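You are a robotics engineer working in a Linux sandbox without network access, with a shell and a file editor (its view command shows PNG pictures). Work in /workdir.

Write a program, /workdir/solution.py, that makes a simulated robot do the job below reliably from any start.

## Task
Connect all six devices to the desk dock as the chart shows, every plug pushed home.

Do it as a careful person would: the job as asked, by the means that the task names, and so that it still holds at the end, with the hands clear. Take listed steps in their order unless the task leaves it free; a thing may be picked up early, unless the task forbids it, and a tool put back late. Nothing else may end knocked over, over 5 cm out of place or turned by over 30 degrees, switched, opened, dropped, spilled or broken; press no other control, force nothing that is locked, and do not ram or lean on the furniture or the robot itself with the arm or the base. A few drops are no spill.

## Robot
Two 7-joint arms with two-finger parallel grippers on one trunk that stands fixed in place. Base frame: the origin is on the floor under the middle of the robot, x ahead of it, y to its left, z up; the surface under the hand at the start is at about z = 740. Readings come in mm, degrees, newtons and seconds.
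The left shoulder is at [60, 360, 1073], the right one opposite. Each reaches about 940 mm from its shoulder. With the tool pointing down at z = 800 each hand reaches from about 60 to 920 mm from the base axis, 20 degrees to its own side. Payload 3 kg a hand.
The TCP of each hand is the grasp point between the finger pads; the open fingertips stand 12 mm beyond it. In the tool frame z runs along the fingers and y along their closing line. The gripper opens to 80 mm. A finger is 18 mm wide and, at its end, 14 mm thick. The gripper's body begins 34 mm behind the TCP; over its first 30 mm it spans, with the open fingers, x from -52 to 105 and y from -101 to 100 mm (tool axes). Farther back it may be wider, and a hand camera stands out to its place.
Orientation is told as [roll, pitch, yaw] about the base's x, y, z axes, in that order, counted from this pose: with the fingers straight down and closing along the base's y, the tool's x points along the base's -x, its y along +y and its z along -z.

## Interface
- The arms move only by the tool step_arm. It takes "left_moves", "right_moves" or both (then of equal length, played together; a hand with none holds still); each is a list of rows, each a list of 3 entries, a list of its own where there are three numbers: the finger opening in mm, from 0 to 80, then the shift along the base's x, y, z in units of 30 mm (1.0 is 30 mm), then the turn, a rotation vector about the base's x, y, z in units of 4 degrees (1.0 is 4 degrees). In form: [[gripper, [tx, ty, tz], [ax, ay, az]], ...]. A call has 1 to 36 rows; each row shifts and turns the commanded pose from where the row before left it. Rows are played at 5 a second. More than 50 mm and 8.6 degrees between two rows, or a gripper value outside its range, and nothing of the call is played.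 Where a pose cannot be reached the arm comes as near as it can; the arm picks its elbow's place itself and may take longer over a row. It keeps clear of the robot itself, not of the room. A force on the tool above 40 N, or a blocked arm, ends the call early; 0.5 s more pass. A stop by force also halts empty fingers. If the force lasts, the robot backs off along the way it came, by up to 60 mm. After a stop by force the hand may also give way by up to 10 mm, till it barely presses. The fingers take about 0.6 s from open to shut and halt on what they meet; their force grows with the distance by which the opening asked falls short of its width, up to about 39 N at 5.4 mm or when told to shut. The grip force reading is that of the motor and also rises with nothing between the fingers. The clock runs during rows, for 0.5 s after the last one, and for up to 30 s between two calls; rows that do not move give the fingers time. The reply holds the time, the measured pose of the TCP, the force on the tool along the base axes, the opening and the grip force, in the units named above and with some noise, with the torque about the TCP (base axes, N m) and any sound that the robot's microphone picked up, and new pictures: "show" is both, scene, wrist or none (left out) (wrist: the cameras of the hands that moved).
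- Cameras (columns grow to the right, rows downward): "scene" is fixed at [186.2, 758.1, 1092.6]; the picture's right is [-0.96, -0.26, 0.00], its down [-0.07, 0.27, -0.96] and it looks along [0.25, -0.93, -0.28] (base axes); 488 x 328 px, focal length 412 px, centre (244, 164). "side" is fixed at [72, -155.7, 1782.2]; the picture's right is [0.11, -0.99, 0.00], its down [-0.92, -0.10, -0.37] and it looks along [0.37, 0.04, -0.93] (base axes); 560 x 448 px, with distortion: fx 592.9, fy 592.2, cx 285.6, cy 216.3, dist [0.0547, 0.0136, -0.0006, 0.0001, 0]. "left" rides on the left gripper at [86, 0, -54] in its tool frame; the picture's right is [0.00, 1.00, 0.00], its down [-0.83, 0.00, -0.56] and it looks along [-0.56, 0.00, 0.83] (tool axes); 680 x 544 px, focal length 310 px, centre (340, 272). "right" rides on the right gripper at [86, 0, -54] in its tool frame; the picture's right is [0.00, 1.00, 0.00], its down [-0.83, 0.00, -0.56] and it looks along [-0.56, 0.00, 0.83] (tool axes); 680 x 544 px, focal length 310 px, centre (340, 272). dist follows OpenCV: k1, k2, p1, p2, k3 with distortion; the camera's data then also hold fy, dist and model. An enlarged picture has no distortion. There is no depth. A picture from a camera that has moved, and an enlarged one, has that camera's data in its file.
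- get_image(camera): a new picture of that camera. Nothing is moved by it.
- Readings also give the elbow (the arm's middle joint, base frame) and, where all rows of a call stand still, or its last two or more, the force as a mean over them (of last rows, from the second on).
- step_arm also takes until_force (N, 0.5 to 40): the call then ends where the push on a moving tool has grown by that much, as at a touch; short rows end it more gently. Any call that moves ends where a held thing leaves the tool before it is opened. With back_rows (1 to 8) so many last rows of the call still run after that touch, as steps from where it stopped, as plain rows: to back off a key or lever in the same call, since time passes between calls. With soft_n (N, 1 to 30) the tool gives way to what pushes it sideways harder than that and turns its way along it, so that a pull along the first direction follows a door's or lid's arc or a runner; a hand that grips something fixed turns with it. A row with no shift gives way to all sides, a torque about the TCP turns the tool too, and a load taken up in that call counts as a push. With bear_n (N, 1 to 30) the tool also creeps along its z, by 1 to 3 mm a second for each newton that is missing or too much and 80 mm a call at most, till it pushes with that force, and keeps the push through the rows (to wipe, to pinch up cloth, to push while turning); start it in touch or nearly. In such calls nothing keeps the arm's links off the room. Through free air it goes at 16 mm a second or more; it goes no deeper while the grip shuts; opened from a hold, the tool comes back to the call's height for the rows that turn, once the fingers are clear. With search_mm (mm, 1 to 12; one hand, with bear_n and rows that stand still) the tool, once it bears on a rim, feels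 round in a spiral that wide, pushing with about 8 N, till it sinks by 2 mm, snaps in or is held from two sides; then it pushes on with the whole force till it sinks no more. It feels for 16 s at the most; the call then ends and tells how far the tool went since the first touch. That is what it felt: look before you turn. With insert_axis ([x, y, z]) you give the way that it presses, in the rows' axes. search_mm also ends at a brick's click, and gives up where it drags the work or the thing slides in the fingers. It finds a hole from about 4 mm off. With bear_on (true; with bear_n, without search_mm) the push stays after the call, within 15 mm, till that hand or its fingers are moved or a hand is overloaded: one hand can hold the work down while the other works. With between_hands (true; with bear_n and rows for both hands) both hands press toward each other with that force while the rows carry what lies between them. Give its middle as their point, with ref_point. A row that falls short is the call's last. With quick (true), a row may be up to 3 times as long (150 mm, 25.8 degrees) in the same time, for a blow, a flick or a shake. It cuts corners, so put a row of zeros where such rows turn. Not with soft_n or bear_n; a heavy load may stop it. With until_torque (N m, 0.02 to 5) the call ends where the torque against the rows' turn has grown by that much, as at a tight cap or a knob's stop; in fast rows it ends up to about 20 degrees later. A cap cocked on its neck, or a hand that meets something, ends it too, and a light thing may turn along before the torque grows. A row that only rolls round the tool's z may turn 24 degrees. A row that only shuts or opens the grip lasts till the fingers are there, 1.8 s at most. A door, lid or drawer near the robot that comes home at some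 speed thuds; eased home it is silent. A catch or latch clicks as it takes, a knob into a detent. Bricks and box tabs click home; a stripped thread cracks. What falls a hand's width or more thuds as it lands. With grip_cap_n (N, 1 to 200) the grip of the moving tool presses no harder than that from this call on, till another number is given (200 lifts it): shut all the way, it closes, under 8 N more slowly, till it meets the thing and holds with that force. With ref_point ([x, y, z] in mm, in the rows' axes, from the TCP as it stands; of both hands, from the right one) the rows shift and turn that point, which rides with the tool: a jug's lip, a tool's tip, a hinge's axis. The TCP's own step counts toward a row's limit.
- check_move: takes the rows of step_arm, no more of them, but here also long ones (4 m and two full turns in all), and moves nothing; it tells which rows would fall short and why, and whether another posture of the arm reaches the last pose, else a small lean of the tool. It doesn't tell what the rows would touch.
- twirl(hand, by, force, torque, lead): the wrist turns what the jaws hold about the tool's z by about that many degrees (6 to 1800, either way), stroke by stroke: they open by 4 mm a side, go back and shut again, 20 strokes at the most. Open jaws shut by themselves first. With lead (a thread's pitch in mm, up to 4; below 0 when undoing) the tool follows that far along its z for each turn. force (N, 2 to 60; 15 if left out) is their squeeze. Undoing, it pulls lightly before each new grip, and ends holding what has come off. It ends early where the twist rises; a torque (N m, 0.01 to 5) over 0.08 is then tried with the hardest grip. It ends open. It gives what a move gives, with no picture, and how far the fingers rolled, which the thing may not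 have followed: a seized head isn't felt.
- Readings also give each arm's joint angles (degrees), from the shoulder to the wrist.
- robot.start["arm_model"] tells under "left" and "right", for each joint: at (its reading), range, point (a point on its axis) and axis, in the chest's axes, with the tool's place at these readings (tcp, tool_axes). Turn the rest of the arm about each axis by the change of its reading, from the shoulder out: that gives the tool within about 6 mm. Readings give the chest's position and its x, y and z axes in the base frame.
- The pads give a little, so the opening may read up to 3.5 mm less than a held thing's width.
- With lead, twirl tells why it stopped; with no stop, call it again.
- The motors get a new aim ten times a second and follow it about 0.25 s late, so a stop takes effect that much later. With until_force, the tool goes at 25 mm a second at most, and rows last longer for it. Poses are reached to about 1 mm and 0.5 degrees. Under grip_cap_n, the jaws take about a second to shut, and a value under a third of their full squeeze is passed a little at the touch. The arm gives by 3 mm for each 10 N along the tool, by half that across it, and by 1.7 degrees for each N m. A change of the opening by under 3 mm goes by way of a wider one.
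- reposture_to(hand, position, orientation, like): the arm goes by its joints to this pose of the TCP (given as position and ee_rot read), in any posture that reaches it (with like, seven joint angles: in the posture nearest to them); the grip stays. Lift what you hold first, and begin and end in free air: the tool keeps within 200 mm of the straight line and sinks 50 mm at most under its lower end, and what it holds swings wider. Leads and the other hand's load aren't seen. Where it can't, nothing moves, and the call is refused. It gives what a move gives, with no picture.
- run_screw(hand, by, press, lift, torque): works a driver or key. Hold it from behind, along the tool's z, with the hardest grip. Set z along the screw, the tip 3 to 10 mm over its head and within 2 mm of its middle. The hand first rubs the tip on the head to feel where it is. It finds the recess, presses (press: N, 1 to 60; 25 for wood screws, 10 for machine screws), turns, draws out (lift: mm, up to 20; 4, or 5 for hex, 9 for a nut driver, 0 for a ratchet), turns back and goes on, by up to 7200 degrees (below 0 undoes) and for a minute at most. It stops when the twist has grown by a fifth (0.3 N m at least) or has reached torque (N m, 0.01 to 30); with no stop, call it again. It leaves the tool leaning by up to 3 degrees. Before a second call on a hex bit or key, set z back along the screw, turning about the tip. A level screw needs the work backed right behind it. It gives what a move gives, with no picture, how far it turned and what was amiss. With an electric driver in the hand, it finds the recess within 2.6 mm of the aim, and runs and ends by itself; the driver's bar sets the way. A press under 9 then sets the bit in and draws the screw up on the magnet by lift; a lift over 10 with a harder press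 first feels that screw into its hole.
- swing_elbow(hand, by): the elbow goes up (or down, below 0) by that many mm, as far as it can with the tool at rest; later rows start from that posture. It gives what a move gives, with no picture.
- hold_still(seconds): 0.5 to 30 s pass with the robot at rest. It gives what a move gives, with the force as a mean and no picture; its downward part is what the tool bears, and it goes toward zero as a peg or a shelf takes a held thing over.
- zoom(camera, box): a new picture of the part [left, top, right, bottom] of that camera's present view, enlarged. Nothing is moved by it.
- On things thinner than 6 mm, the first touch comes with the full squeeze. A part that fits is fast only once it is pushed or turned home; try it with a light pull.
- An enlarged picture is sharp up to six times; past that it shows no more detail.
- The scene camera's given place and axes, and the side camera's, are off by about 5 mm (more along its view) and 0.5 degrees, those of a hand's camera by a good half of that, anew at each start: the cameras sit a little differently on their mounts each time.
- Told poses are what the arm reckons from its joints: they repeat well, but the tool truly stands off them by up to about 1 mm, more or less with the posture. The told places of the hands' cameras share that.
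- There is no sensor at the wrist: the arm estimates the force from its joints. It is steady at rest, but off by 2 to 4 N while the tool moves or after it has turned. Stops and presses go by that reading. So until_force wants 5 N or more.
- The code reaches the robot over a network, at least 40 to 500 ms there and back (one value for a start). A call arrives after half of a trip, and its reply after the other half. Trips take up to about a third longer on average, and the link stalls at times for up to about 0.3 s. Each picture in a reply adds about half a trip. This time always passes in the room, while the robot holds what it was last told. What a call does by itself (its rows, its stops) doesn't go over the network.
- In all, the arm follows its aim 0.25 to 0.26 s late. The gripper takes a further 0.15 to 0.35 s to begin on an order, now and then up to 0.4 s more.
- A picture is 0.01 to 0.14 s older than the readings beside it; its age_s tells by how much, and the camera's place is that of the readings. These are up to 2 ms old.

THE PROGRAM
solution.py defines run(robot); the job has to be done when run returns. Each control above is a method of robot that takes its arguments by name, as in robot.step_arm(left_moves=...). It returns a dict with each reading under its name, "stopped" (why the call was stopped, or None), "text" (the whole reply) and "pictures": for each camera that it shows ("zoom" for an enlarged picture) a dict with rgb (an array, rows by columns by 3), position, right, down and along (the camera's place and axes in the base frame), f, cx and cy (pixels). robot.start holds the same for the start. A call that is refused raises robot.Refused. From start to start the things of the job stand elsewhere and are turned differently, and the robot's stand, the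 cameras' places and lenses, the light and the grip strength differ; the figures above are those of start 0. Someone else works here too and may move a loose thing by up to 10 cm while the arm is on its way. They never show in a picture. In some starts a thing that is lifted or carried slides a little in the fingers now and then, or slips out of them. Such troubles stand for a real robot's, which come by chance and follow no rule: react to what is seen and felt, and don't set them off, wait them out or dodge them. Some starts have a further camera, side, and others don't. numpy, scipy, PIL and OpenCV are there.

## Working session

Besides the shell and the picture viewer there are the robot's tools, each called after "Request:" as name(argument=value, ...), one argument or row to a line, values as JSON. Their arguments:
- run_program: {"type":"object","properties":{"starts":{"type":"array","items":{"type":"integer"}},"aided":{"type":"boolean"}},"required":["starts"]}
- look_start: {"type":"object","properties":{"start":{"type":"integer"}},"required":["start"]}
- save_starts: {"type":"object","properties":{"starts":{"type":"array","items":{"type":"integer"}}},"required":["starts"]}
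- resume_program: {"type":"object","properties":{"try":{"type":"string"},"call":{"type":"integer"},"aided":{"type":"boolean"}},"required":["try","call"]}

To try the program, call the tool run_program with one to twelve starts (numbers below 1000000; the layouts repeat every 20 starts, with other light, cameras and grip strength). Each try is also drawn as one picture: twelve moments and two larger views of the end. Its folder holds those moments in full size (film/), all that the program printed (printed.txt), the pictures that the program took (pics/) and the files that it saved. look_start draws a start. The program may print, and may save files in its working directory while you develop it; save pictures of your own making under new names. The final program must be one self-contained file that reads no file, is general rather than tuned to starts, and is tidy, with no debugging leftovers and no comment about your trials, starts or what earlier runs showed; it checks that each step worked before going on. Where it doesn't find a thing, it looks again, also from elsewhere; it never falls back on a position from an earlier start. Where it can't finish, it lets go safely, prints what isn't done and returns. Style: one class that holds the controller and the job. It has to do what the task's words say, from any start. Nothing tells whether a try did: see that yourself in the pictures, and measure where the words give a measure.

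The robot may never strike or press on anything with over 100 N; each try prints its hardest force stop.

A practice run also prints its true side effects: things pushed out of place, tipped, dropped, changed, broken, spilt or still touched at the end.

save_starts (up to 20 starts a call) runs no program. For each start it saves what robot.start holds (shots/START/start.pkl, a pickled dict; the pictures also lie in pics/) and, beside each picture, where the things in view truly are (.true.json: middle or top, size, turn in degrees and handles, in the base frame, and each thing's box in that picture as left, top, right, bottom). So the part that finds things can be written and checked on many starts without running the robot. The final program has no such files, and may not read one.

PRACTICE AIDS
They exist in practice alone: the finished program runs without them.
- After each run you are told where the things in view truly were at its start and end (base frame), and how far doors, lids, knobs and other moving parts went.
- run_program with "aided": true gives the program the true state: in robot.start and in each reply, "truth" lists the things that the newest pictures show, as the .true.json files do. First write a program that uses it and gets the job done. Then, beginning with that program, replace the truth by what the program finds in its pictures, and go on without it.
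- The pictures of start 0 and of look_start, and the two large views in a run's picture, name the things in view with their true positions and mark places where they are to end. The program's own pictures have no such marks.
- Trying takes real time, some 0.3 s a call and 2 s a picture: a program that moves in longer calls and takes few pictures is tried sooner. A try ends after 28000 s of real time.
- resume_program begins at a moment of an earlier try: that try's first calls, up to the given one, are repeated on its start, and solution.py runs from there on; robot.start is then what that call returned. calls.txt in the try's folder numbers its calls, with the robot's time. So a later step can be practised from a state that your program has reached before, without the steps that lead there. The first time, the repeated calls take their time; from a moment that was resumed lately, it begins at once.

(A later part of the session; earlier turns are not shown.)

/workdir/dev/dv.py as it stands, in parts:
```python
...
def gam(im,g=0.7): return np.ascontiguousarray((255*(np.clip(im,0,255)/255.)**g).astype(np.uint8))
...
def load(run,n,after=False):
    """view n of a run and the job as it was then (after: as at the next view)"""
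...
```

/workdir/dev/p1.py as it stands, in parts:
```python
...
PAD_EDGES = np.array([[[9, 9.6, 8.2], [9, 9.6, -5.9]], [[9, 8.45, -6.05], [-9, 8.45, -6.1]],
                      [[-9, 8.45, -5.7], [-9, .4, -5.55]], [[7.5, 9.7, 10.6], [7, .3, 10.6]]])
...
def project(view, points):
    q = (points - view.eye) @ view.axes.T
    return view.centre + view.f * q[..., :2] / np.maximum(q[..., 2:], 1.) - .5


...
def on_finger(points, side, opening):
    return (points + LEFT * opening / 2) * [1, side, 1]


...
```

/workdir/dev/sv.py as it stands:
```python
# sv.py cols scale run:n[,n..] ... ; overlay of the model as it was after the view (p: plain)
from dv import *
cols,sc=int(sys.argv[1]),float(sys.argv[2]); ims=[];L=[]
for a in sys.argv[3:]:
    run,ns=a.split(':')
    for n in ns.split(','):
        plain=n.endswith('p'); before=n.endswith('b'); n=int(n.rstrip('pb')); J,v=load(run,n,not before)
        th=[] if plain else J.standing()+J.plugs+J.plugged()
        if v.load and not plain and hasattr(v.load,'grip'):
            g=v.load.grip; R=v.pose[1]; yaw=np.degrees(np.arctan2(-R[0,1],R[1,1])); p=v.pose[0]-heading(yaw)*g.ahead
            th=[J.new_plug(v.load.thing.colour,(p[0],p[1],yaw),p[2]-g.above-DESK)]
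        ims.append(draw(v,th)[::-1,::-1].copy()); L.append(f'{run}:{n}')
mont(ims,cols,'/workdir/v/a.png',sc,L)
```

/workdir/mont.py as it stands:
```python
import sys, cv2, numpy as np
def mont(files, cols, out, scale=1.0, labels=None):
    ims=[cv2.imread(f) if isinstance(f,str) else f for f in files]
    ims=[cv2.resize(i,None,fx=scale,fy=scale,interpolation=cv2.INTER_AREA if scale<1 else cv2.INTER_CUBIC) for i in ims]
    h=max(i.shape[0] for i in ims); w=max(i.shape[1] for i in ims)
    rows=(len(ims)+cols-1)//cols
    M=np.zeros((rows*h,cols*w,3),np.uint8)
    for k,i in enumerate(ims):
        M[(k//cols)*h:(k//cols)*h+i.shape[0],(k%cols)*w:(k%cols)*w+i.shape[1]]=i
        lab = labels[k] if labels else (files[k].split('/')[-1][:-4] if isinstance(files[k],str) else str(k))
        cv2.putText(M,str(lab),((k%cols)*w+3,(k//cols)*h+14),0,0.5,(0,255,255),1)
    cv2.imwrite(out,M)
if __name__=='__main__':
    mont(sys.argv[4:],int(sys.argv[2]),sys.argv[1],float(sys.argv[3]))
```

Request:
run_program(
  starts=[81,101,121,111,112,100,103,105,109,116,113,114],
)

```text
start 81: the program ran to its end; ended at 489 s after 312 calls; force stops 0; side effects: none; picture: runs/026_start81/film.png
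truly, at the start (base frame, mm): yellow lead middle [307.0, 144.0, 742.0]; yellow plug middle [443.0, -34.0, 747.0], turned -86.0 degrees; yellow plug middle [421.0, 336.0, 747.0], turned -87.0 degrees; blue lead middle [430.0, 151.0, 742.0]; blue plug middle [511.0, 38.0, 745.0], turned -83.0 degrees; blue plug middle [483.0, 267.0, 745.0], turned -83.0 degrees; black lead middle [388.0, 102.0, 744.0]; black plug middle [415.0, 36.0, 746.0], turned -98.0 degrees; green lead middle [418.0, -257.0, 743.0]; green plug middle [477.0, -202.0, 745.0], turned -82.0 degrees; green plug middle [490.0, -294.0, 745.0], turned -82.0 degrees; red lead middle [392.0, -251.0, 742.0]; red plug middle [513.0, -166.0, 745.0], turned -106.0 degrees; red plug middle [449.0, -388.0, 745.0], turned -106.0 degrees; white lead middle [318.0, -281.0, 742.0]; white plug middle [410.0, -77.0, 745.0], turned -81.0 degrees
truly, at the end (base frame, mm): yellow lead middle [414.0, 134.0, 749.0]; yellow plug middle [545.0, -41.0, 768.0], turned -90.0 degrees; yellow plug middle [545.0, 315.0, 768.0], turned -90.0 degrees; blue lead middle [458.0, 121.0, 753.0]; blue plug middle [543.0, -3.0, 768.0], turned -90.0 degrees; blue plug middle [528.0, 234.0, 768.0], turned -90.0 degrees; black lead middle [465.0, 76.0, 754.0]; black plug middle [543.0, 35.0, 768.0], turned -90.0 degrees; green lead middle [482.0, -200.0, 764.0]; green plug middle [546.0, -155.0, 768.0], turned -90.0 degrees; green plug middle [550.0, -244.0, 768.0], turned -90.0 degrees; red lead middle [455.0, -233.0, 752.0]; red plug middle [540.0, -116.0, 767.0], turned -90.0 degrees; red plug middle [552.0, -349.0, 768.0], turned -90.0 degrees; white lead middle [412.0, -263.0, 749.0]; white plug middle [543.0, -79.0, 768.0],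 turned -90.0 degrees
t 489.4 views 71 calls 312

start 101: the program ran to its end; ended at 508 s after 329 calls; force stops 0; side effects: none; picture: runs/026_start101/film.png
truly, at the start (base frame, mm): yellow lead middle [307.0, 143.0, 742.0]; yellow plug middle [443.0, -34.0, 747.0], turned -87.0 degrees; yellow plug middle [421.0, 336.0, 747.0], turned -87.0 degrees; blue lead middle [430.0, 151.0, 742.0]; blue plug middle [511.0, 38.0, 745.0], turned -83.0 degrees; blue plug middle [483.0, 267.0, 745.0], turned -83.0 degrees; black lead middle [388.0, 102.0, 744.0]; black plug middle [415.0, 36.0, 746.0], turned -98.0 degrees; green lead middle [418.0, -257.0, 743.0]; green plug middle [477.0, -203.0, 745.0], turned -82.0 degrees; green plug middle [490.0, -294.0, 745.0], turned -82.0 degrees; red lead middle [392.0, -251.0, 742.0]; red plug middle [513.0, -166.0, 745.0], turned -106.0 degrees; red plug middle [449.0, -388.0, 745.0], turned -106.0 degrees; white lead middle [317.0, -281.0, 742.0]; white plug middle [410.0, -77.0, 745.0], turned -81.0 degrees
truly, at the end (base frame, mm): yellow lead middle [414.0, 133.0, 749.0]; yellow plug middle [545.0, -41.0, 768.0], turned -90.0 degrees; yellow plug middle [545.0, 313.0, 768.0], turned -90.0 degrees; blue lead middle [459.0, 121.0, 754.0]; blue plug middle [543.0, -3.0, 768.0], turned -90.0 degrees; blue plug middle [528.0, 233.0, 768.0], turned -90.0 degrees; black lead middle [464.0, 75.0, 754.0]; black plug middle [543.0, 35.0, 768.0], turned -90.0 degrees; green lead middle [482.0, -200.0, 764.0]; green plug middle [545.0, -155.0, 768.0], turned -90.0 degrees; green plug middle [550.0, -244.0, 768.0], turned -90.0 degrees; red lead middle [455.0, -234.0, 752.0]; red plug middle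 [542.0, -117.0, 768.0], turned -90.0 degrees; red plug middle [552.0, -350.0, 768.0], turned -90.0 degrees; white lead middle [412.0, -263.0, 749.0]; white plug middle [543.0, -79.0, 768.0], turned -89.0 degrees
t 508.4 views 73 calls 329

start 121: the program ran to its end; ended at 533 s after 334 calls; force stops 1, the hardest at 40 N; side effects: none; picture: runs/026_start121/film.png
truly, at the start (base frame, mm): yellow lead middle [307.0, 144.0, 742.0]; yellow plug middle [443.0, -34.0, 747.0], turned -86.0 degrees; yellow plug middle [421.0, 336.0, 747.0], turned -87.0 degrees; blue lead middle [430.0, 151.0, 742.0]; blue plug middle [511.0, 38.0, 745.0], turned -83.0 degrees; blue plug middle [483.0, 267.0, 745.0], turned -83.0 degrees; black lead middle [388.0, 102.0, 744.0]; black plug middle [415.0, 36.0, 746.0], turned -98.0 degrees; green lead middle [418.0, -257.0, 743.0]; green plug middle [477.0, -202.0, 745.0], turned -82.0 degrees; green plug middle [490.0, -294.0, 745.0], turned -82.0 degrees; red lead middle [392.0, -251.0, 742.0]; red plug middle [513.0, -166.0, 745.0], turned -106.0 degrees; red plug middle [449.0, -388.0, 745.0], turned -106.0 degrees; white lead middle [318.0, -281.0, 742.0]; white plug middle [410.0, -77.0, 745.0], turned -81.0 degrees
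truly, at the end (base frame, mm): yellow lead middle [414.0, 133.0, 748.0]; yellow plug middle [545.0, -41.0, 768.0], turned -90.0 degrees; yellow plug middle [545.0, 314.0, 768.0], turned -90.0 degrees; blue lead middle [459.0, 122.0, 754.0]; blue plug middle [543.0, -3.0, 768.0], turned -91.0 degrees; blue plug middle [528.0, 234.0, 768.0], turned -90.0 degrees; black lead middle [465.0, 76.0, 754.0]; black plug middle [543.0, 35.0, 768.0], turned -90.0 degrees; green lead middle [482.0, -200.0, 763.0]; green plug middle [546.0, -155.0, 768.0], turned -90.0 degrees; green plug middle [551.0, -244.0, 768.0], turned -90.0 degrees; red lead middle [456.0, -234.0, 752.0]; red plug middle [542.0, -117.0, 768.0], turned -90.0 degrees; red plug middle [552.0, -349.0, 768.0], turned -90.0 degrees; white lead middle [418.0, -267.0, 749.0]; white plug middle [543.0, -79.0, 768.0], turned -90.0 degrees
454 s: the yellow port of the router is not where it was
t 533.3 views 76 calls 334

start 111: the program ran to its end; ended at 700 s after 403 calls; force stops 1, the hardest at 40 N; side effects: none; picture: runs/026_start111/film.png
truly, at the start (base frame, mm): yellow lead middle [351.0, 149.0, 742.0]; yellow plug middle [480.0, -35.0, 747.0], turned -89.0 degrees; yellow plug middle [474.0, 336.0, 747.0], turned -89.0 degrees; blue lead middle [380.0, 112.0, 742.0]; blue plug middle [476.0, -3.0, 745.0], turned -91.0 degrees; blue plug middle [475.0, 228.0, 745.0], turned -89.0 degrees; black lead middle [405.0, 113.0, 744.0]; black plug middle [431.0, 46.0, 745.0], turned -99.0 degrees; green lead middle [421.0, -199.0, 743.0]; green plug middle [490.0, -157.0, 745.0], turned -94.0 degrees; green plug middle [484.0, -249.0, 745.0], turned -94.0 degrees;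 red lead middle [350.0, -238.0, 742.0]; red plug middle [413.0, -103.0, 745.0], turned -76.0 degrees; red plug middle [467.0, -328.0, 745.0], turned -76.0 degrees; white lead middle [339.0, -292.0, 743.0]; white plug middle [496.0, -115.0, 745.0], turned -98.0 degrees
truly, at the end (base frame, mm): yellow lead middle [418.0, 134.0, 749.0]; yellow plug middle [545.0, -50.0, 768.0], turned -90.0 degrees; yellow plug middle [545.0, 322.0, 768.0], turned -90.0 degrees; blue lead middle [441.0, 96.0, 751.0]; blue plug middle [543.0, -12.0, 767.0], turned -89.0 degrees; blue plug middle [527.0, 210.0, 768.0], turned -90.0 degrees; black lead middle [465.0, 74.0, 752.0]; black plug middle [543.0, 26.0, 768.0], turned -90.0 degrees; green lead middle [483.0, -215.0, 764.0]; green plug middle [545.0, -164.0, 768.0], turned -90.0 degrees; green plug middle [550.0, -263.0, 768.0], turned -90.0 degrees; red lead middle [453.0, -243.0, 752.0]; red plug middle [542.0, -126.0, 768.0], turned -90.0 degrees; red plug middle [552.0, -358.0, 768.0], turned -90.0 degrees; white lead middle [414.0, -290.0, 750.0]; white plug middle [543.0, -88.0, 769.0], turned -90.0 degrees
407 s: the fingers do not get down to the desk beside the red lead
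420 s: the fingers do not get down to the desk beside the red lead
438 s: another lead came along with the red plug
450 s: the fingers do not get down to the desk beside the red lead
474 s: the fingers do not get down to the desk beside the red lead
494 s: another lead came along with the red plug
507 s: the fingers do not get down to the desk beside the red lead
519 s: the fingers do not get down to the desk beside the red lead
540 s: another lead came along with the red plug
t 700.2 views 82 calls 403

start 112: the program ran to its end; ended at 565 s after 375 calls; force stops 1, the hardest at 40 N; side effects: none; picture: runs/026_start112/film.png
truly, at the start (base frame, mm): yellow lead middle [295.0, 174.0, 742.0]; yellow plug middle [381.0, -33.0, 747.0], turned -101.0 degrees; yellow plug middle [455.0, 331.0, 747.0], turned -102.0 degrees; blue lead middle [393.0, 113.0, 742.0]; blue plug middle [488.0, -3.0, 745.0], turned -90.0 degrees; blue plug middle [488.0, 228.0, 745.0], turned -90.0 degrees; black lead middle [424.0, 100.0, 744.0]; black plug middle [458.0, 38.0, 745.0], turned -92.0 degrees; green lead middle [399.0, -225.0, 745.0]; green plug middle [471.0, -192.0, 745.0], turned -99.0 degrees; green plug middle [460.0, -273.0, 745.0], turned -93.0 degrees; red lead middle [406.0, -246.0, 744.0]; red plug middle [487.0, -132.0, 745.0], turned -93.0 degrees; red plug middle [509.0, -360.0, 745.0], turned -90.0 degrees; white lead middle [308.0, -290.0, 742.0]; white plug middle [414.0, -93.0, 745.0], turned -85.0 degrees
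truly, at the end (base frame, mm): yellow lead middle [419.0, 150.0, 748.0]; yellow plug middle [545.0, -36.0, 768.0], turned -90.0 degrees; yellow plug middle [545.0, 340.0, 768.0], turned -90.0 degrees; blue lead middle [442.0, 113.0, 753.0]; blue plug middle [543.0, 2.0, 768.0], turned -90.0 degrees; blue plug middle [528.0, 228.0, 768.0], turned -90.0 degrees; black lead middle [470.0, 87.0, 751.0]; black plug middle [543.0, 40.0, 768.0], turned -90.0 degrees; green lead middle [482.0, -192.0, 762.0]; green plug middle [546.0, -150.0, 768.0], turned -90.0 degrees; green plug middle [551.0, -233.0, 768.0], turned -90.0 degrees; red lead middle [467.0, -241.0, 760.0]; red plug middle [542.0, -112.0, 768.0], turned -90.0 degrees; red plug middle [552.0, -353.0, 768.0], turned -90.0 degrees; white lead middle [414.0, -261.0, 749.0]; white plug middle [543.0, -74.0, 768.0], turned -90.0 degrees
340 s: another lead came along with the green plug
346 s: the right hand falls short
371 s: another lead came along with the green plug
409 s: another lead came along with the green plug
510 s: the fingers do not get down to the desk beside the green lead
t 565.2 views 80 calls 375

start 100: the program ran to its end; ended at 466 s after 310 calls; force stops 0; side effects: none; picture: runs/026_start100/film.png
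truly, at the start (base frame, mm): yellow lead middle [311.0, 77.0, 742.0]; yellow plug middle [458.0, -92.0, 747.0], turned -83.0 degrees; yellow plug middle [413.0, 276.0, 747.0], turned -83.0 degrees; blue lead middle [376.0, 76.0, 743.0]; blue plug middle [461.0, -43.0, 745.0], turned -93.0 degrees; blue plug middle [480.0, 187.0, 745.0], turned -92.0 degrees; black lead middle [393.0, 82.0, 745.0]; black plug middle [422.0, 22.0, 745.0], turned -96.0 degrees; green lead middle [381.0, -279.0, 745.0]; green plug middle [421.0, -212.0, 746.0], turned -68.0 degrees; green plug middle [461.0, -286.0, 745.0], turned -61.0 degrees; red lead middle [394.0, -285.0, 742.0]; red plug middle [496.0, -178.0, 745.0], turned -93.0 degrees; red plug middle [478.0, -408.0, 745.0], turned -95.0 degrees; white lead middle [331.0, -312.0, 742.0]; white plug middle [459.0, -129.0, 745.0], turned -91.0 degrees
truly, at the end (base frame, mm): yellow lead middle [419.0, 96.0, 748.0]; yellow plug middle [545.0, -91.0, 767.0], turned -90.0 degrees; yellow plug middle [545.0, 288.0, 768.0], turned -90.0 degrees; blue lead middle [444.0, 50.0, 754.0]; blue plug middle [543.0, -53.0, 768.0], turned -90.0 degrees; blue plug middle [528.0, 181.0, 768.0], turned -89.0 degrees; black lead middle [465.0, 42.0, 751.0]; black plug middle [543.0, -15.0, 768.0], turned -90.0 degrees; green lead middle [482.0, -252.0, 764.0]; green plug middle [545.0, -205.0, 768.0], turned -90.0 degrees; green plug middle [551.0, -297.0, 768.0], turned -90.0 degrees; red lead middle [456.0, -286.0, 752.0]; red plug middle [542.0, -167.0, 768.0], turned -90.0 degrees; red plug middle [552.0, -403.0, 768.0], turned -90.0 degrees; white lead middle [413.0, -312.0, 749.0]; white plug middle [543.0, -129.0, 768.0], turned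 -90.0 degrees
357 s: another lead came along with the blue plug
364 s: the left hand falls short
t 465.9 views 71 calls 310

start 103: the program ran to its end; ended at 445 s after 266 calls; force stops 2, the hardest at 40 N; side effects: none; picture: runs/026_start103/film.png
truly, at the start (base frame, mm): yellow lead middle [354.0, 84.0, 742.0]; yellow plug middle [474.0, -105.0, 747.0], turned -92.0 degrees; yellow plug middle [484.0, 266.0, 747.0], turned -92.0 degrees; blue lead middle [444.0, 63.0, 742.0]; blue plug middle [538.0, -53.0, 745.0], turned -90.0 degrees; blue plug middle [538.0, 178.0, 745.0], turned -90.0 degrees; black lead middle [494.0, 38.0, 744.0]; black plug middle [533.0, -21.0, 745.0], turned -86.0 degrees; green lead middle [471.0, -244.0, 743.0]; green plug middle [546.0, -213.0, 745.0], turned -102.0 degrees; green plug middle [527.0, -303.0, 745.0], turned -102.0 degrees; red lead middle [414.0, -271.0, 742.0]; red plug middle [515.0, -163.0, 745.0], turned -94.0 degrees; red plug middle [498.0, -393.0, 745.0], turned -94.0 degrees; white lead middle [414.0, -315.0, 742.0]; white plug middle [538.0, -129.0, 745.0], turned -90.0 degrees
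truly, at the end (base frame, mm): yellow lead middle [464.0, 79.0, 749.0]; yellow plug middle [595.0, -96.0, 768.0], turned -90.0 degrees; yellow plug middle [595.0, 259.0, 768.0], turned -90.0 degrees; blue lead middle [490.0, 49.0, 752.0]; blue plug middle [593.0, -58.0, 768.0], turned -90.0 degrees; blue plug middle [578.0, 162.0, 768.0], turned -89.0 degrees; black lead middle [518.0, 28.0, 751.0]; black plug middle [593.0, -19.0, 768.0], turned -90.0 degrees; green lead middle [533.0, -260.0, 764.0]; green plug middle [596.0, -209.0, 768.0], turned -90.0 degrees; green plug middle [601.0, -309.0, 768.0], turned -90.0 degrees; red lead middle [506.0, -289.0, 752.0]; red plug middle [592.0, -171.0, 768.0], turned -90.0 degrees; red plug middle [602.0, -405.0, 768.0], turned -90.0 degrees; white lead middle [462.0, -316.0, 749.0]; white plug middle [593.0, -133.0, 768.0], turned -90.0 degrees
t 444.4 views 64 calls 266

start 105: the program ran to its end; ended at 853 s after 530 calls; force stops 1, the hardest at 40 N; side effects: none; picture: runs/026_start105/film.png
truly, at the start (base frame, mm): yellow lead middle [410.0, 133.0, 743.0]; yellow plug middle [527.0, -58.0, 747.0], turned -93.0 degrees; yellow plug middle [544.0, 313.0, 747.0], turned -93.0 degrees; blue lead middle [333.0, 75.0, 742.0]; blue plug middle [397.0, -60.0, 745.0], turned -104.0 degrees; blue plug middle [452.0, 164.0, 745.0], turned -104.0 degrees; black lead middle [503.0, 96.0, 744.0]; black plug middle [538.0, 35.0, 745.0], turned -90.0 degrees; green lead middle [431.0, -208.0, 746.0]; green plug middle [502.0, -169.0, 746.0], turned -96.0 degrees; green plug middle [491.0, -264.0, 746.0], turned -99.0 degrees; red lead middle [388.0, -234.0, 743.0]; red plug middle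 [468.0, -109.0, 745.0], turned -83.0 degrees; red plug middle [493.0, -334.0, 746.0], turned -82.0 degrees; white lead middle [467.0, -318.0, 742.0]; white plug middle [551.0, -111.0, 745.0], turned -81.0 degrees
truly, at the end (base frame, mm): yellow lead middle [471.0, 153.0, 749.0]; yellow plug middle [595.0, -41.0, 768.0], turned -90.0 degrees; yellow plug middle [594.0, 309.0, 768.0], turned -90.0 degrees; blue lead middle [489.0, 101.0, 752.0]; blue plug middle [593.0, -3.0, 768.0], turned -90.0 degrees; blue plug middle [578.0, 218.0, 767.0], turned -90.0 degrees; black lead middle [524.0, 85.0, 751.0]; black plug middle [593.0, 35.0, 768.0], turned -90.0 degrees; green lead middle [531.0, -196.0, 762.0]; green plug middle [595.0, -155.0, 768.0], turned -90.0 degrees; green plug middle [600.0, -240.0, 768.0], turned -90.0 degrees; red lead middle [504.0, -231.0, 753.0]; red plug middle [592.0, -117.0, 768.0], turned -90.0 degrees; red plug middle [602.0, -348.0, 768.0], turned -90.0 degrees; white lead middle [478.0, -284.0, 750.0]; white plug middle [593.0, -79.0, 768.0], turned -90.0 degrees
190 s: another lead came along with the green plug
262 s: another lead came along with the blue plug
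300 s: another lead came along with the blue plug
346 s: another lead came along with the green plug
382 s: another lead came along with the green plug
400 s: the fingers do not get down to the desk beside the blue lead
462 s: the yellow port of the router is not where it was
494 s: the yellow plug slipped out of the fingers
575 s: the fingers do not get down to the desk beside the green lead
590 s: the fingers do not get down to the desk beside the green lead
602 s: the fingers do not get down to the desk beside the green lead
605 s: the green plug is out of reach of the fingers
717 s: another lead came along with the red plug
728 s: the fingers do not get down to the desk beside the red lead
t 852.8 views 105 calls 530

start 109: the program ran to its end; ended at 1784 s after 950 calls; force stops 1, the hardest at 40 N; side effects: none; picture: runs/026_start109/film.png
truly, at the start (base frame, mm): yellow lead middle [297.0, 126.0, 742.0]; yellow plug middle [422.0, -60.0, 747.0], turned -90.0 degrees; yellow plug middle [422.0, 311.0, 747.0], turned -90.0 degrees; blue lead middle [346.0, 124.0, 742.0]; blue plug middle [408.0, -12.0, 745.0], turned -105.0 degrees; blue plug middle [467.0, 212.0, 745.0], turned -105.0 degrees; black lead middle [393.0, 98.0, 744.0]; black plug middle [426.0, 35.0, 745.0], turned -92.0 degrees; green lead middle [388.0, -189.0, 743.0]; green plug middle [457.0, -149.0, 745.0], turned -95.0 degrees; green plug middle [450.0, -240.0, 745.0], turned -95.0 degrees; red lead middle [347.0, -236.0, 742.0]; red plug middle [419.0, -107.0, 745.0], turned -80.0 degrees; red plug middle [458.0, -335.0, 745.0], turned -80.0 degrees; white lead middle [317.0, -237.0, 742.0]; white plug middle [489.0, -80.0, 745.0], turned -103.0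 degrees
truly, at the end (base frame, mm): yellow lead middle [415.0, 138.0, 749.0]; yellow plug middle [545.0, -38.0, 768.0], turned -90.0 degrees; yellow plug middle [545.0, 320.0, 768.0], turned -90.0 degrees; blue lead middle [440.0, 107.0, 752.0]; blue plug middle [543.0, 0.0, 768.0], turned -90.0 degrees; blue plug middle [528.0, 217.0, 768.0], turned -91.0 degrees; black lead middle [468.0, 83.0, 751.0]; black plug middle [543.0, 38.0, 768.0], turned -90.0 degrees; green lead middle [420.0, -201.0, 743.0]; green plug middle [489.0, -159.0, 745.0], turned -91.0 degrees; green plug middle [484.0, -245.0, 745.0], turned -88.0 degrees; red lead middle [390.0, -234.0, 742.0]; red plug middle [487.0, -119.0, 745.0], turned -91.0 degrees; red plug middle [481.0, -346.0, 745.0], turned -89.0 degrees; white lead middle [381.0, -272.0, 746.0]; white plug middle [480.0, -74.0, 745.0], turned -93.0 degrees
207 s: the green port of the dock is not where it was
395 s: the yellow port of the router is not where it was
477 s: another lead came along with the green plug
516 s: the green port of the dock is not where it was
543 s: the green port of the speaker is not where it was
602 s: the green port of the dock is not where it was
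688 s: the red port of the dock is not where it was
749 s: the red port of the dock is not where it was
798 s: the green port of the speaker is not where it was
855 s: the green port of the dock is not where it was
912 s: the red port of the dock is not where it was
957 s: the green port of the speaker is not where it was
1017 s: the white port of the dock is not where it was
1044 s: the red port of the microphone is not where it was
1100 s: the red port of the dock is not where it was
1173 s: the green port of the speaker is not where it was
1230 s: the white port of the dock is not where it was
1276 s: the red port of the microphone is not where it was
1333 s: the red port of the dock is not where it was
1408 s: the green port of the speaker is not where it was
1466 s: the white port of the dock is not where it was
1512 s: the red port of the microphone is not where it was
1594 s: the white port of the dock is not where it was
1639 s: the red port of the microphone is not where it was
1696 s: the white port of the dock is not where it was
1742 s: the red port of the microphone is not where it was
Not done: the white plug in the dock.
Not done: the red plug in the dock.
Not done: the red plug in the microphone.
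Not done: the green plug in the dock.
Not done: the green plug in the speaker.
t 1784.0 views 173 calls 950

start 116: the program ran to its end; ended at 739 s after 387 calls; force stops 0; side effects: none; picture: runs/026_start116/film.png
truly, at the start (base frame, mm): yellow lead middle [371.0, 75.0, 736.0]; yellow plug middle [499.0, -108.0, 747.0], turned -89.0 degrees; yellow plug middle [492.0, 263.0, 747.0], turned -89.0 degrees; blue lead middle [516.0, 110.0, 742.0]; blue plug middle [614.0, -2.0, 745.0], turned -87.0 degrees; blue plug middle [606.0, 229.0, 745.0], turned -88.0 degrees; black lead middle [523.0, 81.0, 746.0]; black plug middle [546.0, 12.0, 746.0], turned -103.0 degrees; green lead middle [520.0, -277.0, 743.0]; green plug middle [588.0, -233.0, 745.0], turned -92.0 degrees; green plug middle [584.0, -325.0, 745.0], turned -92.0 degrees; red lead middle [453.0, -277.0, 742.0]; red plug middle [546.0, -162.0, 745.0], turned -90.0 degrees; red plug middle [545.0, -393.0, 745.0], turned -90.0 degrees; white lead middle [455.0, -317.0, 742.0]; white plug middle [576.0, -128.0, 745.0], turned -89.0 degrees
truly, at the end (base frame, mm): yellow lead middle [516.0, 87.0, 749.0]; yellow plug middle [645.0, -91.0, 768.0], turned -90.0 degrees; yellow plug middle [645.0, 273.0, 768.0], turned -90.0 degrees; blue lead middle [541.0, 56.0, 753.0]; blue plug middle [643.0, -53.0, 768.0], turned -90.0 degrees; blue plug middle [628.0, 169.0, 768.0], turned -90.0 degrees; black lead middle [571.0, 40.0, 751.0]; black plug middle [642.0, -15.0, 768.0], turned -90.0 degrees; green lead middle [582.0, -255.0, 764.0]; green plug middle [645.0, -205.0, 768.0], turned -90.0 degrees; green plug middle [650.0, -304.0, 768.0], turned -90.0 degrees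; red lead middle [556.0, -284.0, 752.0]; red plug middle [642.0, -167.0, 768.0], turned -90.0 degrees; red plug middle [652.0, -399.0, 768.0], turned -90.0 degrees; white lead middle [510.0, -310.0, 750.0]; white plug middle [643.0, -129.0, 768.0], turned -90.0 degrees
t 739.2 views 90 calls 387

start 113: the program ran to its end; ended at 573 s after 290 calls; force stops 1, the hardest at 40 N; side effects: none; picture: runs/026_start113/film.png
truly, at the start (base frame, mm): yellow lead middle [413.0, 77.0, 742.0]; yellow plug middle [557.0, -95.0, 747.0], turned -84.0 degrees; yellow plug middle [519.0, 274.0, 747.0], turned -84.0 degrees; blue lead middle [461.0, 71.0, 742.0]; blue plug middle [551.0, -49.0, 745.0], turned -92.0 degrees; blue plug middle [560.0, 182.0, 745.0], turned -92.0 degrees; black lead middle [538.0, 56.0, 744.0]; black plug middle [571.0, -6.0, 745.0], turned -92.0 degrees; green lead middle [489.0, -242.0, 743.0]; green plug middle [569.0, -235.0, 745.0], turned -120.0 degrees; green plug middle [524.0, -314.0, 745.0], turned -120.0 degrees; red lead middle [435.0, -306.0, 743.0]; red plug middle [485.0, -168.0, 746.0], turned -71.0 degrees; red plug middle [561.0, -384.0, 745.0], turned -71.0 degrees; white lead middle [462.0, -321.0, 743.0]; white plug middle [579.0, -132.0, 745.0], turned -90.0 degrees
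truly, at the end (base frame, mm): yellow lead middle [519.0, 102.0, 749.0]; yellow plug middle [645.0, -83.0, 768.0], turned -90.0 degrees; yellow plug middle [645.0, 294.0, 768.0], turned -90.0 degrees; blue lead middle [538.0, 56.0, 752.0]; blue plug middle [643.0, -45.0, 768.0], turned -90.0 degrees; blue plug middle [628.0, 160.0, 768.0], turned -90.0 degrees; black lead middle [566.0, 40.0, 751.0]; black plug middle [643.0, -6.0, 768.0], turned -90.0 degrees; green lead middle [581.0, -237.0, 763.0]; green plug middle [645.0, -196.0, 768.0], turned -90.0 degrees; green plug middle [650.0, -280.0, 768.0], turned -90.0 degrees; red lead middle [551.0, -267.0, 752.0]; red plug middle [641.0, -158.0, 767.0], turned -90.0 degrees; red plug middle [652.0, -374.0, 768.0], turned -90.0 degrees; white lead middle [528.0, -297.0, 749.0]; white plug middle [643.0, -120.0, 768.0], turned -90.0 degrees
t 572.6 views 69 calls 290

start 114: the program ran to its end; ended at 538 s after 313 calls; force stops 1, the hardest at 40 N; side effects: none; picture: runs/026_start114/film.png
truly, at the start (base frame, mm): yellow lead middle [349.0, 266.0, 742.0]; yellow plug middle [417.0, 53.0, 747.0], turned -106.0 degrees; yellow plug middle [522.0, 408.0, 747.0], turned -107.0 degrees; blue lead middle [403.0, 206.0, 742.0]; blue plug middle [508.0, 99.0, 745.0], turned -85.0 degrees; blue plug middle [486.0, 329.0, 745.0], turned -85.0 degrees; black lead middle [451.0, 208.0, 744.0]; black plug middle [481.0, 143.0, 745.0], turned -95.0 degrees; green lead middle [466.0, -127.0, 743.0]; green plug middle [537.0, -87.0, 745.0], turned -95.0 degrees; green plug middle [528.0, -179.0, 745.0], turned -95.0 degrees; red lead middle [412.0, -136.0, 742.0]; red plug middle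 [495.0, -14.0, 745.0], turned -87.0 degrees; red plug middle [514.0, -241.0, 745.0], turned -83.0 degrees; white lead middle [411.0, -168.0, 742.0]; white plug middle [533.0, 21.0, 745.0], turned -89.0 degrees
truly, at the end (base frame, mm): yellow lead middle [466.0, 234.0, 749.0]; yellow plug middle [595.0, 52.0, 768.0], turned -90.0 degrees; yellow plug middle [595.0, 415.0, 768.0], turned -90.0 degrees; blue lead middle [493.0, 207.0, 753.0]; blue plug middle [593.0, 90.0, 768.0], turned -90.0 degrees; blue plug middle [578.0, 331.0, 768.0], turned -90.0 degrees; black lead middle [514.0, 175.0, 752.0]; black plug middle [593.0, 128.0, 768.0], turned -90.0 degrees; green lead middle [532.0, -106.0, 763.0]; green plug middle [596.0, -62.0, 768.0], turned -90.0 degrees; green plug middle [600.0, -149.0, 768.0], turned -90.0 degrees; red lead middle [504.0, -136.0, 753.0]; red plug middle [592.0, -24.0, 768.0], turned -90.0 degrees; red plug middle [602.0, -247.0, 768.0], turned -90.0 degrees; white lead middle [458.0, -162.0, 749.0]; white plug middle [593.0, 14.0, 768.0], turned -90.0 degrees
205 s: another lead came along with the green plug
t 538.2 views 69 calls 313
```

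```bash
cd /workdir/dev; grep -E '^port ' ../runs/026_start109/log.txt | head -20; python - <<'E'
from dv import *
for r in sorted(glob.glob('../runs/02[0246]*')):
    fs=sorted(glob.glob(r+'/v*.pkl'))
    s=pickle.load(open(fs[-1],'rb'))['job']
    P=[l.split() for l in open(r+'/log.txt') if l.startswith('port ')]
    o=[]
    for h,cs in (('left',('black','blue','yellow')),('right',('white','red','green'))):
        A=np.array([[float(x) for x in p[-3:]] for p in P if p[1] in cs])
        o.append(f"{s['mount'][h].round(1)} up {np.median(A[:,1]):.1f} q {np.median(A[:,2]):.2f}")
    print(r[-12:],*o)
E
```

```text
port green dock -2.2 -3.4 1.0
port black dock -0.4 -0.2 1.0
port blue dock -0.2 -0.2 1.0
port blue drive 0.2 -0.4 1.0
port yellow dock 0.3 -0.2 1.0
port yellow router -0.2 -0.2 0.73
port yellow router 0.2 -0.2 1.0
port green dock -3.0 -3.2 1.0
port green speaker -0.2 -3.1 1.0
port green dock -2.8 -3.4 1.0
port red dock -3.7 -3.6 1.0
port red dock -3.4 -3.4 0.99
port green speaker -0.8 -3.1 1.0
port green dock -3.2 -3.2 1.0
port red dock -3.6 -3.4 1.0
port green speaker -0.2 -3.1 1.0
port white dock -3.8 -3.4 0.98
port red microphone -3.2 -3.4 1.0
port red dock -3.6 -3.6 1.0
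port green speaker -1.4 -3.2 1.0
/020_start61 [ 4.2  0.7 -3.6  0.3] up 0.8 q 0.99 [-0.1  1.4  2.4  0. ] up 0.0 q 1.00
/020_start62 [ 3.   1.4 -0.2  0.1] up 0.4 q 1.00 [ 1.6 -0.4 -1.6  0.4] up 0.6 q 1.00
/020_start64 [-1.9  1.5  2.6 -0.2] up -1.4 q 1.00 [ 3.2 -1.4 -1.   0.4] up 0.1 q 1.00
/020_start66 [ 2.8  1.7 -2.2 -0.4] up 0.0 q 0.99 [-1.4  3.7 -1.1 -0.1] up 0.5 q 0.99
/020_start67 [ 4.9 -0.4 -1.7 -0.4] up -0.2 q 1.00 [ 0.3 -0.  -1.3  0.5] up -0.4 q 1.00
/020_start68 [-1.4  0.4 -1.4  0.2] up 1.0 q 1.00 [ 0.2 -0.4 -1.4  0.2] up 0.7 q 1.00
/020_start69 [ 0.9 -1.8 -6.6 -0.2] up -0.1 q 1.00 [-3.4 -0.4  8.7 -0.2] up 0.3 q 1.00
/020_start71 [-1.8  4.   3.7 -0.1] up 0.3 q 1.00 [ 1.2  0.3 -1.6 -0.2] up 0.4 q 1.00
/020_start73 [ 1.6 -1.4  3.4 -0.4] up 0.0 q 1.00 [ 1.4  1.4 -2.6  0. ] up 0.1 q 1.00
/020_start76 [-0.3  0.6 -1.   0. ] up 1.2 q 1.00 [ 3.3  2.  -2.7  0.1] up 0.6 q 1.00
/020_start77 [-1.6  3.5  2.9 -0.1] up 1.4 q 0.99 [ 4.  -2.4 -0.2 -0.2] up 0.4 q 1.00
/020_start80 [ 2.  -2.4 -3.  -0.1] up 1.8 q 1.00 [-0.7  1.3  2.9 -0.2] up 0.9 q 1.00
/022_start72 [-2.4  0.4  3.2 -0.1] up 0.6 q 1.00 [ 2.8 -3.4  2.7  0. ] up 0.7 q 1.00
/022_start74 [ 1.5 -2.2  3.6  0.2] up -0.2 q 1.00 [ 2.1 -0.4 -3.6  0.6] up 0.2 q 1.00
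/022_start81 [-1.6 -2.1  5.4 -0. ] up 0.7 q 1.00 [ 2.6 -1.7  2.2  0.1] up 0.7 q 1.00
/022_start83 [-0.2  2.5  2.2 -0.2] up 0.4 q 0.99 [-2.4  1.4  2.8  0. ] up 0.6 q 0.99
/022_start85 [-0.2  3.4 -0.8 -0.3] up 0.8 q 1.00 [ 0.2  1.5 -1.4  0.1] up 0.4 q 0.99
/022_start86 [-1.7  2.9 -0.7 -0. ] up 0.8 q 1.00 [ 0.6  1.8 -1.4  0.2] up 0.6 q 1.00
/022_start88 [-0.1 -2.2  1.8 -0.1] up -0.2 q 1.00 [-1.2 -3.2  0.6 -0. ] up 0.3 q 1.00
/022_start89 [-0.2 -0.5  5.6  0.1] up 0.8 q 1.00 [ 0.   1.4  4.7 -0.1] up 1.1 q 1.00
/022_start91 [ 3.6 -0.3 -4.6  0.1] up 0.6 q 0.99 [ 1.5  1.1 -3.6 -0.2] up -0.2 q 1.00
/022_start93 [ 1.9 -3.6 -0.8  0.1] up 0.0 q 1.00 [ 1.7 -3.2  3.7 -0.1] up 0.7 q 1.00
/022_start96 [ 3.3  1.2 -4.5 -0.2] up 1.0 q 1.00 [ 1.7 -1.3 -5.9 -0.1] up 0.9 q 1.00
/022_start97 [ 3.  -1.2 -6.5  0. ] up 1.1 q 1.00 [ 0.8  0.8  1.  -0.1] up 0.2 q 1.00
/024_start61 [ 4.1  0.4 -3.8  0.2] up 1.2 q 0.99 [-0.4  1.3  2.4  0. ] up 0.3 q 1.00
/024_start67 [ 5.  -0.7 -1.6 -0.3] up -0.2 q 1.00 [-0.   0.4 -1.2  0.5] up -0.5 q 1.00
/024_start71 [-2.   4.   3.6 -0.1] up 0.6 q 1.00 [ 1.2  0.4 -1.6 -0.4] up 0.4 q 1.00
/024_start72 [-2.5  0.3  3.2 -0.2] up 0.7 q 1.00 [ 2.7 -3.3  2.7  0. ] up 0.8 q 1.00
/024_start75 [-0.6 -1.2  0.  -0.4] up 1.5 q 1.00 [ 0.4 -5.   0.4 -0.1] up 0.6 q 1.00
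/024_start78 [-0.8 -3.4  0.1  0.2] up 1.1 q 1.00 [ 4.6  1.4 -5.7  0.1] up 1.9 q 1.00
/024_start79 [-0.5 -2.6  1.  -0.1] up 1.2 q 0.99 [ 4.7 -0.4 -1.7  0. ] up 0.0 q 1.00
/024_start81 [-1.6 -2.   5.4 -0.1] up 0.8 q 1.00 [ 2.6 -1.8  2.1  0.1] up 0.8 q 1.00
/024_start82 [-1.2  2.2  0.4  0. ] up 1.2 q 1.00 [-2.7  0.7  3.2  0. ] up 1.1 q 1.00
/024_start84 [-0.9  3.5  6.6  0. ] up 0.4 q 1.00 [ 2.1 -0.3 -1.6 -0.1] up 1.1 q 1.00
/024_start90 [-2.3  0.3  3.4 -0.5] up 0.8 q 1.00 [ 4.4 -0.7 -2.7 -0. ] up 0.0 q 1.00
/024_start91 [ 3.6 -0.3 -4.6  0.1] up 1.0 q 1.00 [ 1.5  1.1 -3.6 -0.2] up -0.2 q 0.99
026_start100 [-2.7  1.  -1.6  0.2] up 1.1 q 1.00 [ 1.  -1.1  3.9  0. ] up 0.0 q 1.00
026_start101 [-3.6 -2.1  0.1  0.1] up 0.3 q 1.00 [ 2.2 -2.4  3.9  0.2] up 0.2 q 1.00
026_start103 [-1.3  0.4 -1.2  0.2] up 0.0 q 1.00 [ 7.4 -0.4 -5.4  0.2] up 1.1 q 0.99
026_start105 [-1.4 -2.3 -1.8  0. ] up 2.4 q 1.00 [-1.6  0.2  0.6  0.2] up 0.6 q 1.00
026_start109 [2.  0.4 1.6 0.2] up -0.2 q 1.00 [ 1.6  1.6 -2.2  0.1] up -3.4 q 1.00
026_start111 [ 0.3 -3.1  1.8  0.2] up 1.1 q 1.00 [-3.2  1.6  3.9 -0. ] up -0.2 q 1.00
026_start112 [0.2 1.  4.6 0.1] up -0.2 q 1.00 [-0.7  1.4  0.2  0.1] up 0.2 q 1.00
026_start113 [ 0.5  1.1 -4.6 -0. ] up -0.2 q 1.00 [ 0.2 -1.6  3.1  0.2] up -0.2 q 1.00
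026_start114 [ 1.7 -1.6 -3.1  0.4] up 0.6 q 1.00 [ 3.4  0.6 -2.5  0.4] up 0.3 q 1.00
026_start116 [ 0.1 -0.4 -1.2 -0.1] up 1.2 q 1.00 [-1.6  0.4  3.7  0.1] up -0.3 q 1.00
026_start121 [3.5 1.  6.1 0.3] up 0.4 q 0.99 [-3.1  2.4  4.  -0.1] up 0.8 q 1.00
/026_start81 [-1.6 -2.1  5.4 -0. ] up 0.6 q 1.00 [ 2.6 -1.7  2.2  0.1] up 0.8 q 1.00
```

```bash
cd /workdir/dev; for r in ../runs/026*; do awk -v r=$(basename $r) '/^VIEW/{v=$2} /^TROUBLE another/{printf "%s:%s(%s) ", r, v, $8}' $r/log.txt; done; echo; for r in ../runs/026*; do awk -v r=$(basename $r) '/^VIEW/{v=$2} /^DRAW/{d=$0} /^ +#/{pp=p; p=$0} /^TROUBLE the fingers do not get/{print r, v, d; print pp}' $r/log.txt; done | sed -E 's/ el\[[^]]*\]//; s/ q\[[^]]*\]//; s/ r\[[^]]*\]//; s/^ +//' | cut -c1-130
```

```text
026_start100:49(blue) 026_start105:24(green) 026_start105:32(blue) 026_start105:36(blue) 026_start105:39(green) 026_start105:42(green) 026_start105:80(red) 026_start109:52(green) 026_start111:48(red) 026_start111:54(red) 026_start111:58(red) 026_start112:46(green) 026_start112:49(green) 026_start112:53(green) 026_start114:26(green) 
026_start105 43 DRAW blue [398.9 226.3  35. ] 35 [363.3 201.2 752. ] [340.8 162.3 754. ] [376.4 187.3  10.5]
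#231 t398.5 l n6 p[363.5, 200.9, 763.6] F[-0.9, 0.2, 1.4] w24.3 stopped in row 6 (left hand): the force on the tool changed by as 
026_start105 62 DRAW green [ 467.9 -338.5   -2.5] 46 [ 368.5 -306.9  752. ] [ 346.  -267.9  754. ] [ 455.  -316.1   -0.8]
#336 t573.3 r n9 p[368.1, -307.4, 756.0] F[1.1, -0.3, 3.5] w23.7 stopped in row 5 (right hand): the force on the tool changed by a
026_start105 64 DRAW green [ 468.  -339.3   -3.5] 40 [ 369.1 -309.1  752. ] [ 346.6 -270.2  754. ] [ 454.9 -316.6   -1.1]
#345 t588.8 r n9 p[368.7, -309.3, 756.0] F[-0.8, -0.4, 2.8] w23.7 stopped in row 5 (right hand): the force on the tool changed by 
026_start105 65 DRAW green [ 468.3 -338.6   -2.5] 39 [ 368.7 -307.1  752. ] [ 346.2 -268.2  754. ] [ 455.4 -316.2   -0.8]
#352 t601.0 r n9 p[368.6, -307.2, 756.2] F[1.4, -3.0, 0.7] w23.7 stopped in row 5 (right hand): the force on the tool changed by a
026_start105 81 DRAW red [ 483.4 -104.8   10. ] 34 [ 431.8 -115.9  752. ] [378.2 -70.9 754. ] [429.8 -59.8   3. ]
#435 t726.3 r n9 p[432.0, -115.7, 756.1] F[-0.5, 0.0, 1.7] w23.7 stopped in row 5 (right hand): the force on the tool changed by a
026_start111 45 DRAW red [ 427.2 -101.    11. ] 24 [ 357.7 -117.2  752. ] [335.2 -78.2 754. ] [408.2 -68.2   3.3]
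#224 t405.7 r n9 p[357.8, -117.1, 755.4] F[-1.2, -0.3, 0.3] w24.0 stopped in row 6 (right hand): the force on the tool changed by 
026_start111 46 DRAW red [ 426.1 -101.    11. ] 26 [ 354.8 -117.6  752. ] [332.3 -78.7 754. ] [407.6 -69.    3.3]
#232 t418.6 r n9 p[355.5, -117.8, 755.5] F[-1.4, 1.6, 3.2] w24.0 stopped in row 6 (right hand): the force on the tool changed by a
026_start111 49 DRAW red [ 426.6 -100.6   10. ] 29 [ 356.9 -114.9  752. ] [334.4 -76.  754. ] [407.6 -67.8   3. ]
#250 t448.7 r n9 p[357.2, -114.7, 755.7] F[-0.6, -0.7, 1.0] w23.8 stopped in row 6 (right hand): the force on the tool changed by 
026_start111 52 DRAW red [ 427.  -100.8    9. ] 29 [ 357.2 -115.   752. ] [334.7 -76.  754. ] [408.  -68.    2.7]
#263 t471.9 r n9 p[356.9, -114.7, 755.6] F[0.8, 0.2, 0.5] w23.8 stopped in row 6 (right hand): the force on the tool changed by as
026_start111 55 DRAW red [ 395.6 -106.     7.5] 52 [ 333.2 -117.9  752. ] [310.7 -79.  754. ] [374.3 -69.2   2.2]
#283 t505.4 r n9 p[333.8, -118.8, 755.9] F[0.3, 0.5, -0.1] w23.8 stopped in row 5 (right hand): the force on the tool changed by a
026_start111 56 DRAW red [ 395.7 -105.3    7.5] 54 [ 326.  -119.3  752. ] [303.5 -80.4 754. ] [376.7 -72.4   2.2]
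#291 t517.9 r n9 p[326.1, -119.2, 754.9] F[-1.2, -0.1, 2.0] w23.8 stopped in row 6 (right hand): the force on the tool changed by 
026_start112 66 DRAW green [ 495.5 -237.9   -4. ] 15 [ 456.  -150.9  752. ] [ 421.5 -121.9  754. ] [ 473.9 -219.8   -1.2]
#331 t508.2 r n9 p[456.4, -150.8, 755.9] F[-0.8, 0.6, 1.6] w24.0 stopped in row 6 (right hand): the force on the tool changed by a
```

```bash
cd /workdir/dev; python sv.py 4 0.5 026_100:49 026_105:24,32,36,39,42,80 026_109:52 026_111:48,54,58 026_112:46,49,53 026_114:26
```

```text
(no output)
```

View /workdir/v/a.png

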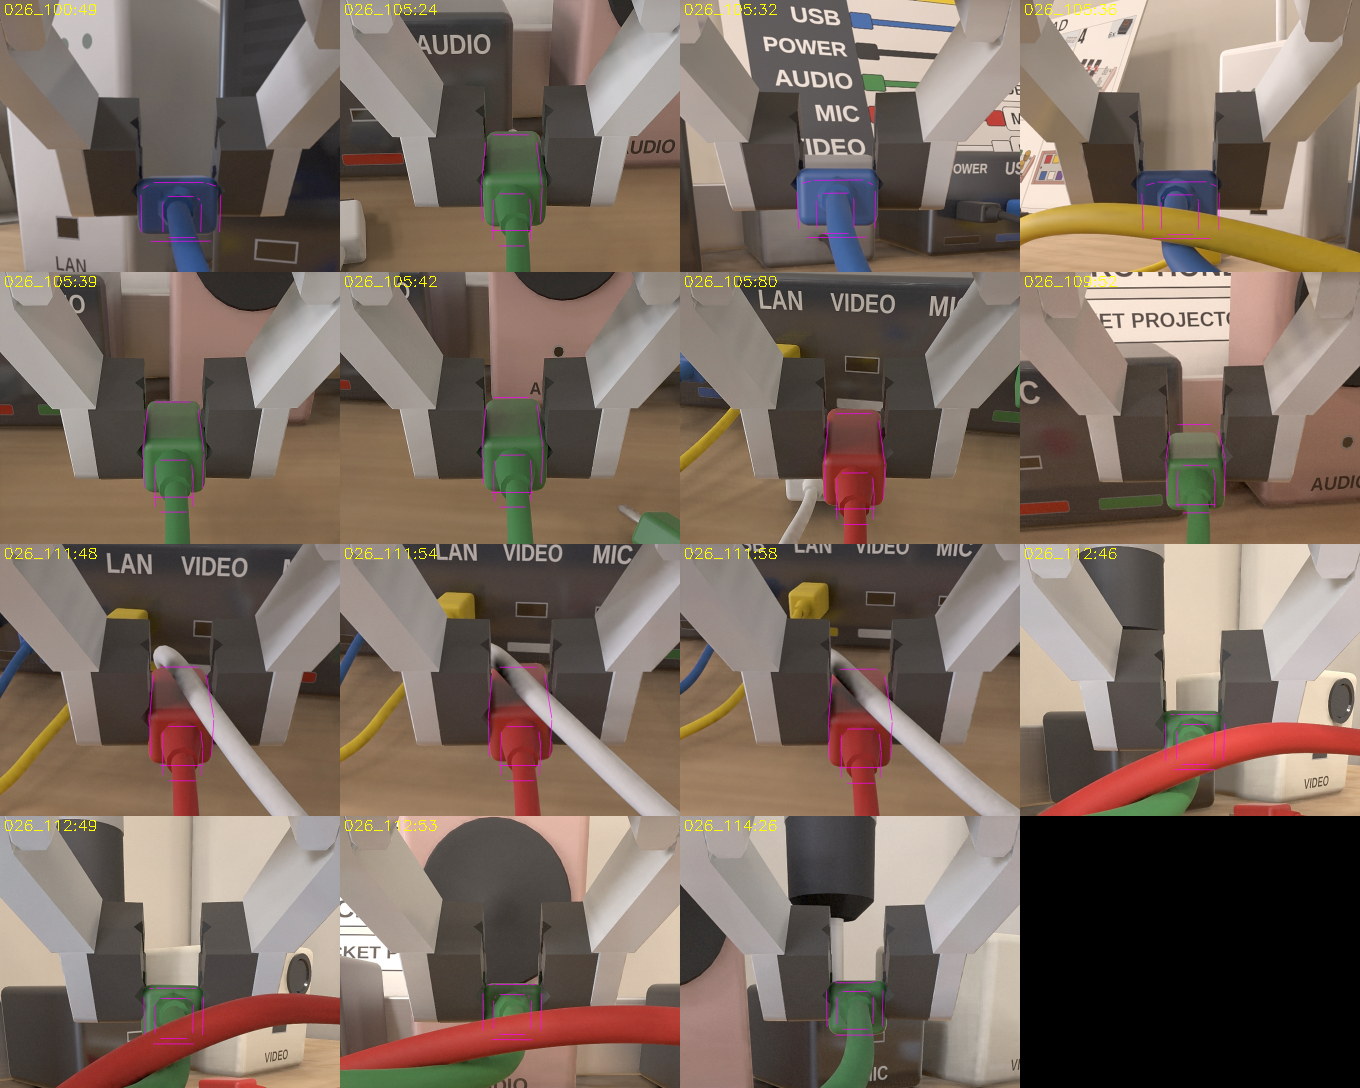

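```bash
cd /workdir/dev; cat > m1.py <<'E'
from dv import *
ims=[]
for run,n in [a.split(':') for a in sys.argv[1:]]:
    J,v=load(run,int(n)); tcp,axes=v.pose; sc=3 if v.f<400 else 1
    im=cv2.resize(gam(v.rgb[:,:,::-1],.6),None,fx=sc,fy=sc,interpolation=cv2.INTER_CUBIC)
    P=[]
    for side in (-1,1):
        for a,b in PAD_EDGES:
            u=(project(v,tcp+on_finger(np.array([a,b]),side,v.opening)@axes.T)+.5)*sc-.5; P.append(u)
            cv2.line(im,tuple((u[0]*16).astype(int)),tuple((u[1]*16).astype(int)),(255,0,255),1,cv2.LINE_AA,4)
    c=np.vstack(P).mean(0).astype(int)
    im=im[max(c[1]-140,0):c[1]+140]; w=im.shape[1]
    im=im[:,max(c[0]-600,0):c[0]+600]; im=np.pad(im,((0,280-im.shape[0]),(0,1200-im.shape[1]),(0,0)))
    print(run,n,v.hand,J.mount[v.hand],v.opening); ims.append(im)
cv2.imwrite('/workdir/v/a.png',np.vstack(ims))
E
awk '/^VIEW/{v=$2} /^port/{printf "%s:%s ", v,$2}' ../runs/026_start109/log.txt | cut -c1-200; echo; python m1.py 026_109:1 026_109:3 026_109:54 026_105:0
```

```text
25:green 33:black 36:blue 39:blue 42:yellow 45:yellow 50:yellow 56:green 59:green 63:green 71:red 76:red 81:green 85:green 90:red 95:green 100:white 103:red 107:red 114:green 119:white 124:red 128:red

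026_109 1 right [ 1.55  1.55 -2.25  0.1 ] 80.0
026_109 3 right [ 1.55  1.55 -2.25  0.1 ] 80.0
026_109 54 right [ 1.55  1.55 -2.25  0.1 ] 43.8
026_105 0 left [-1.45 -2.3  -1.75  0.  ] 80.1
```

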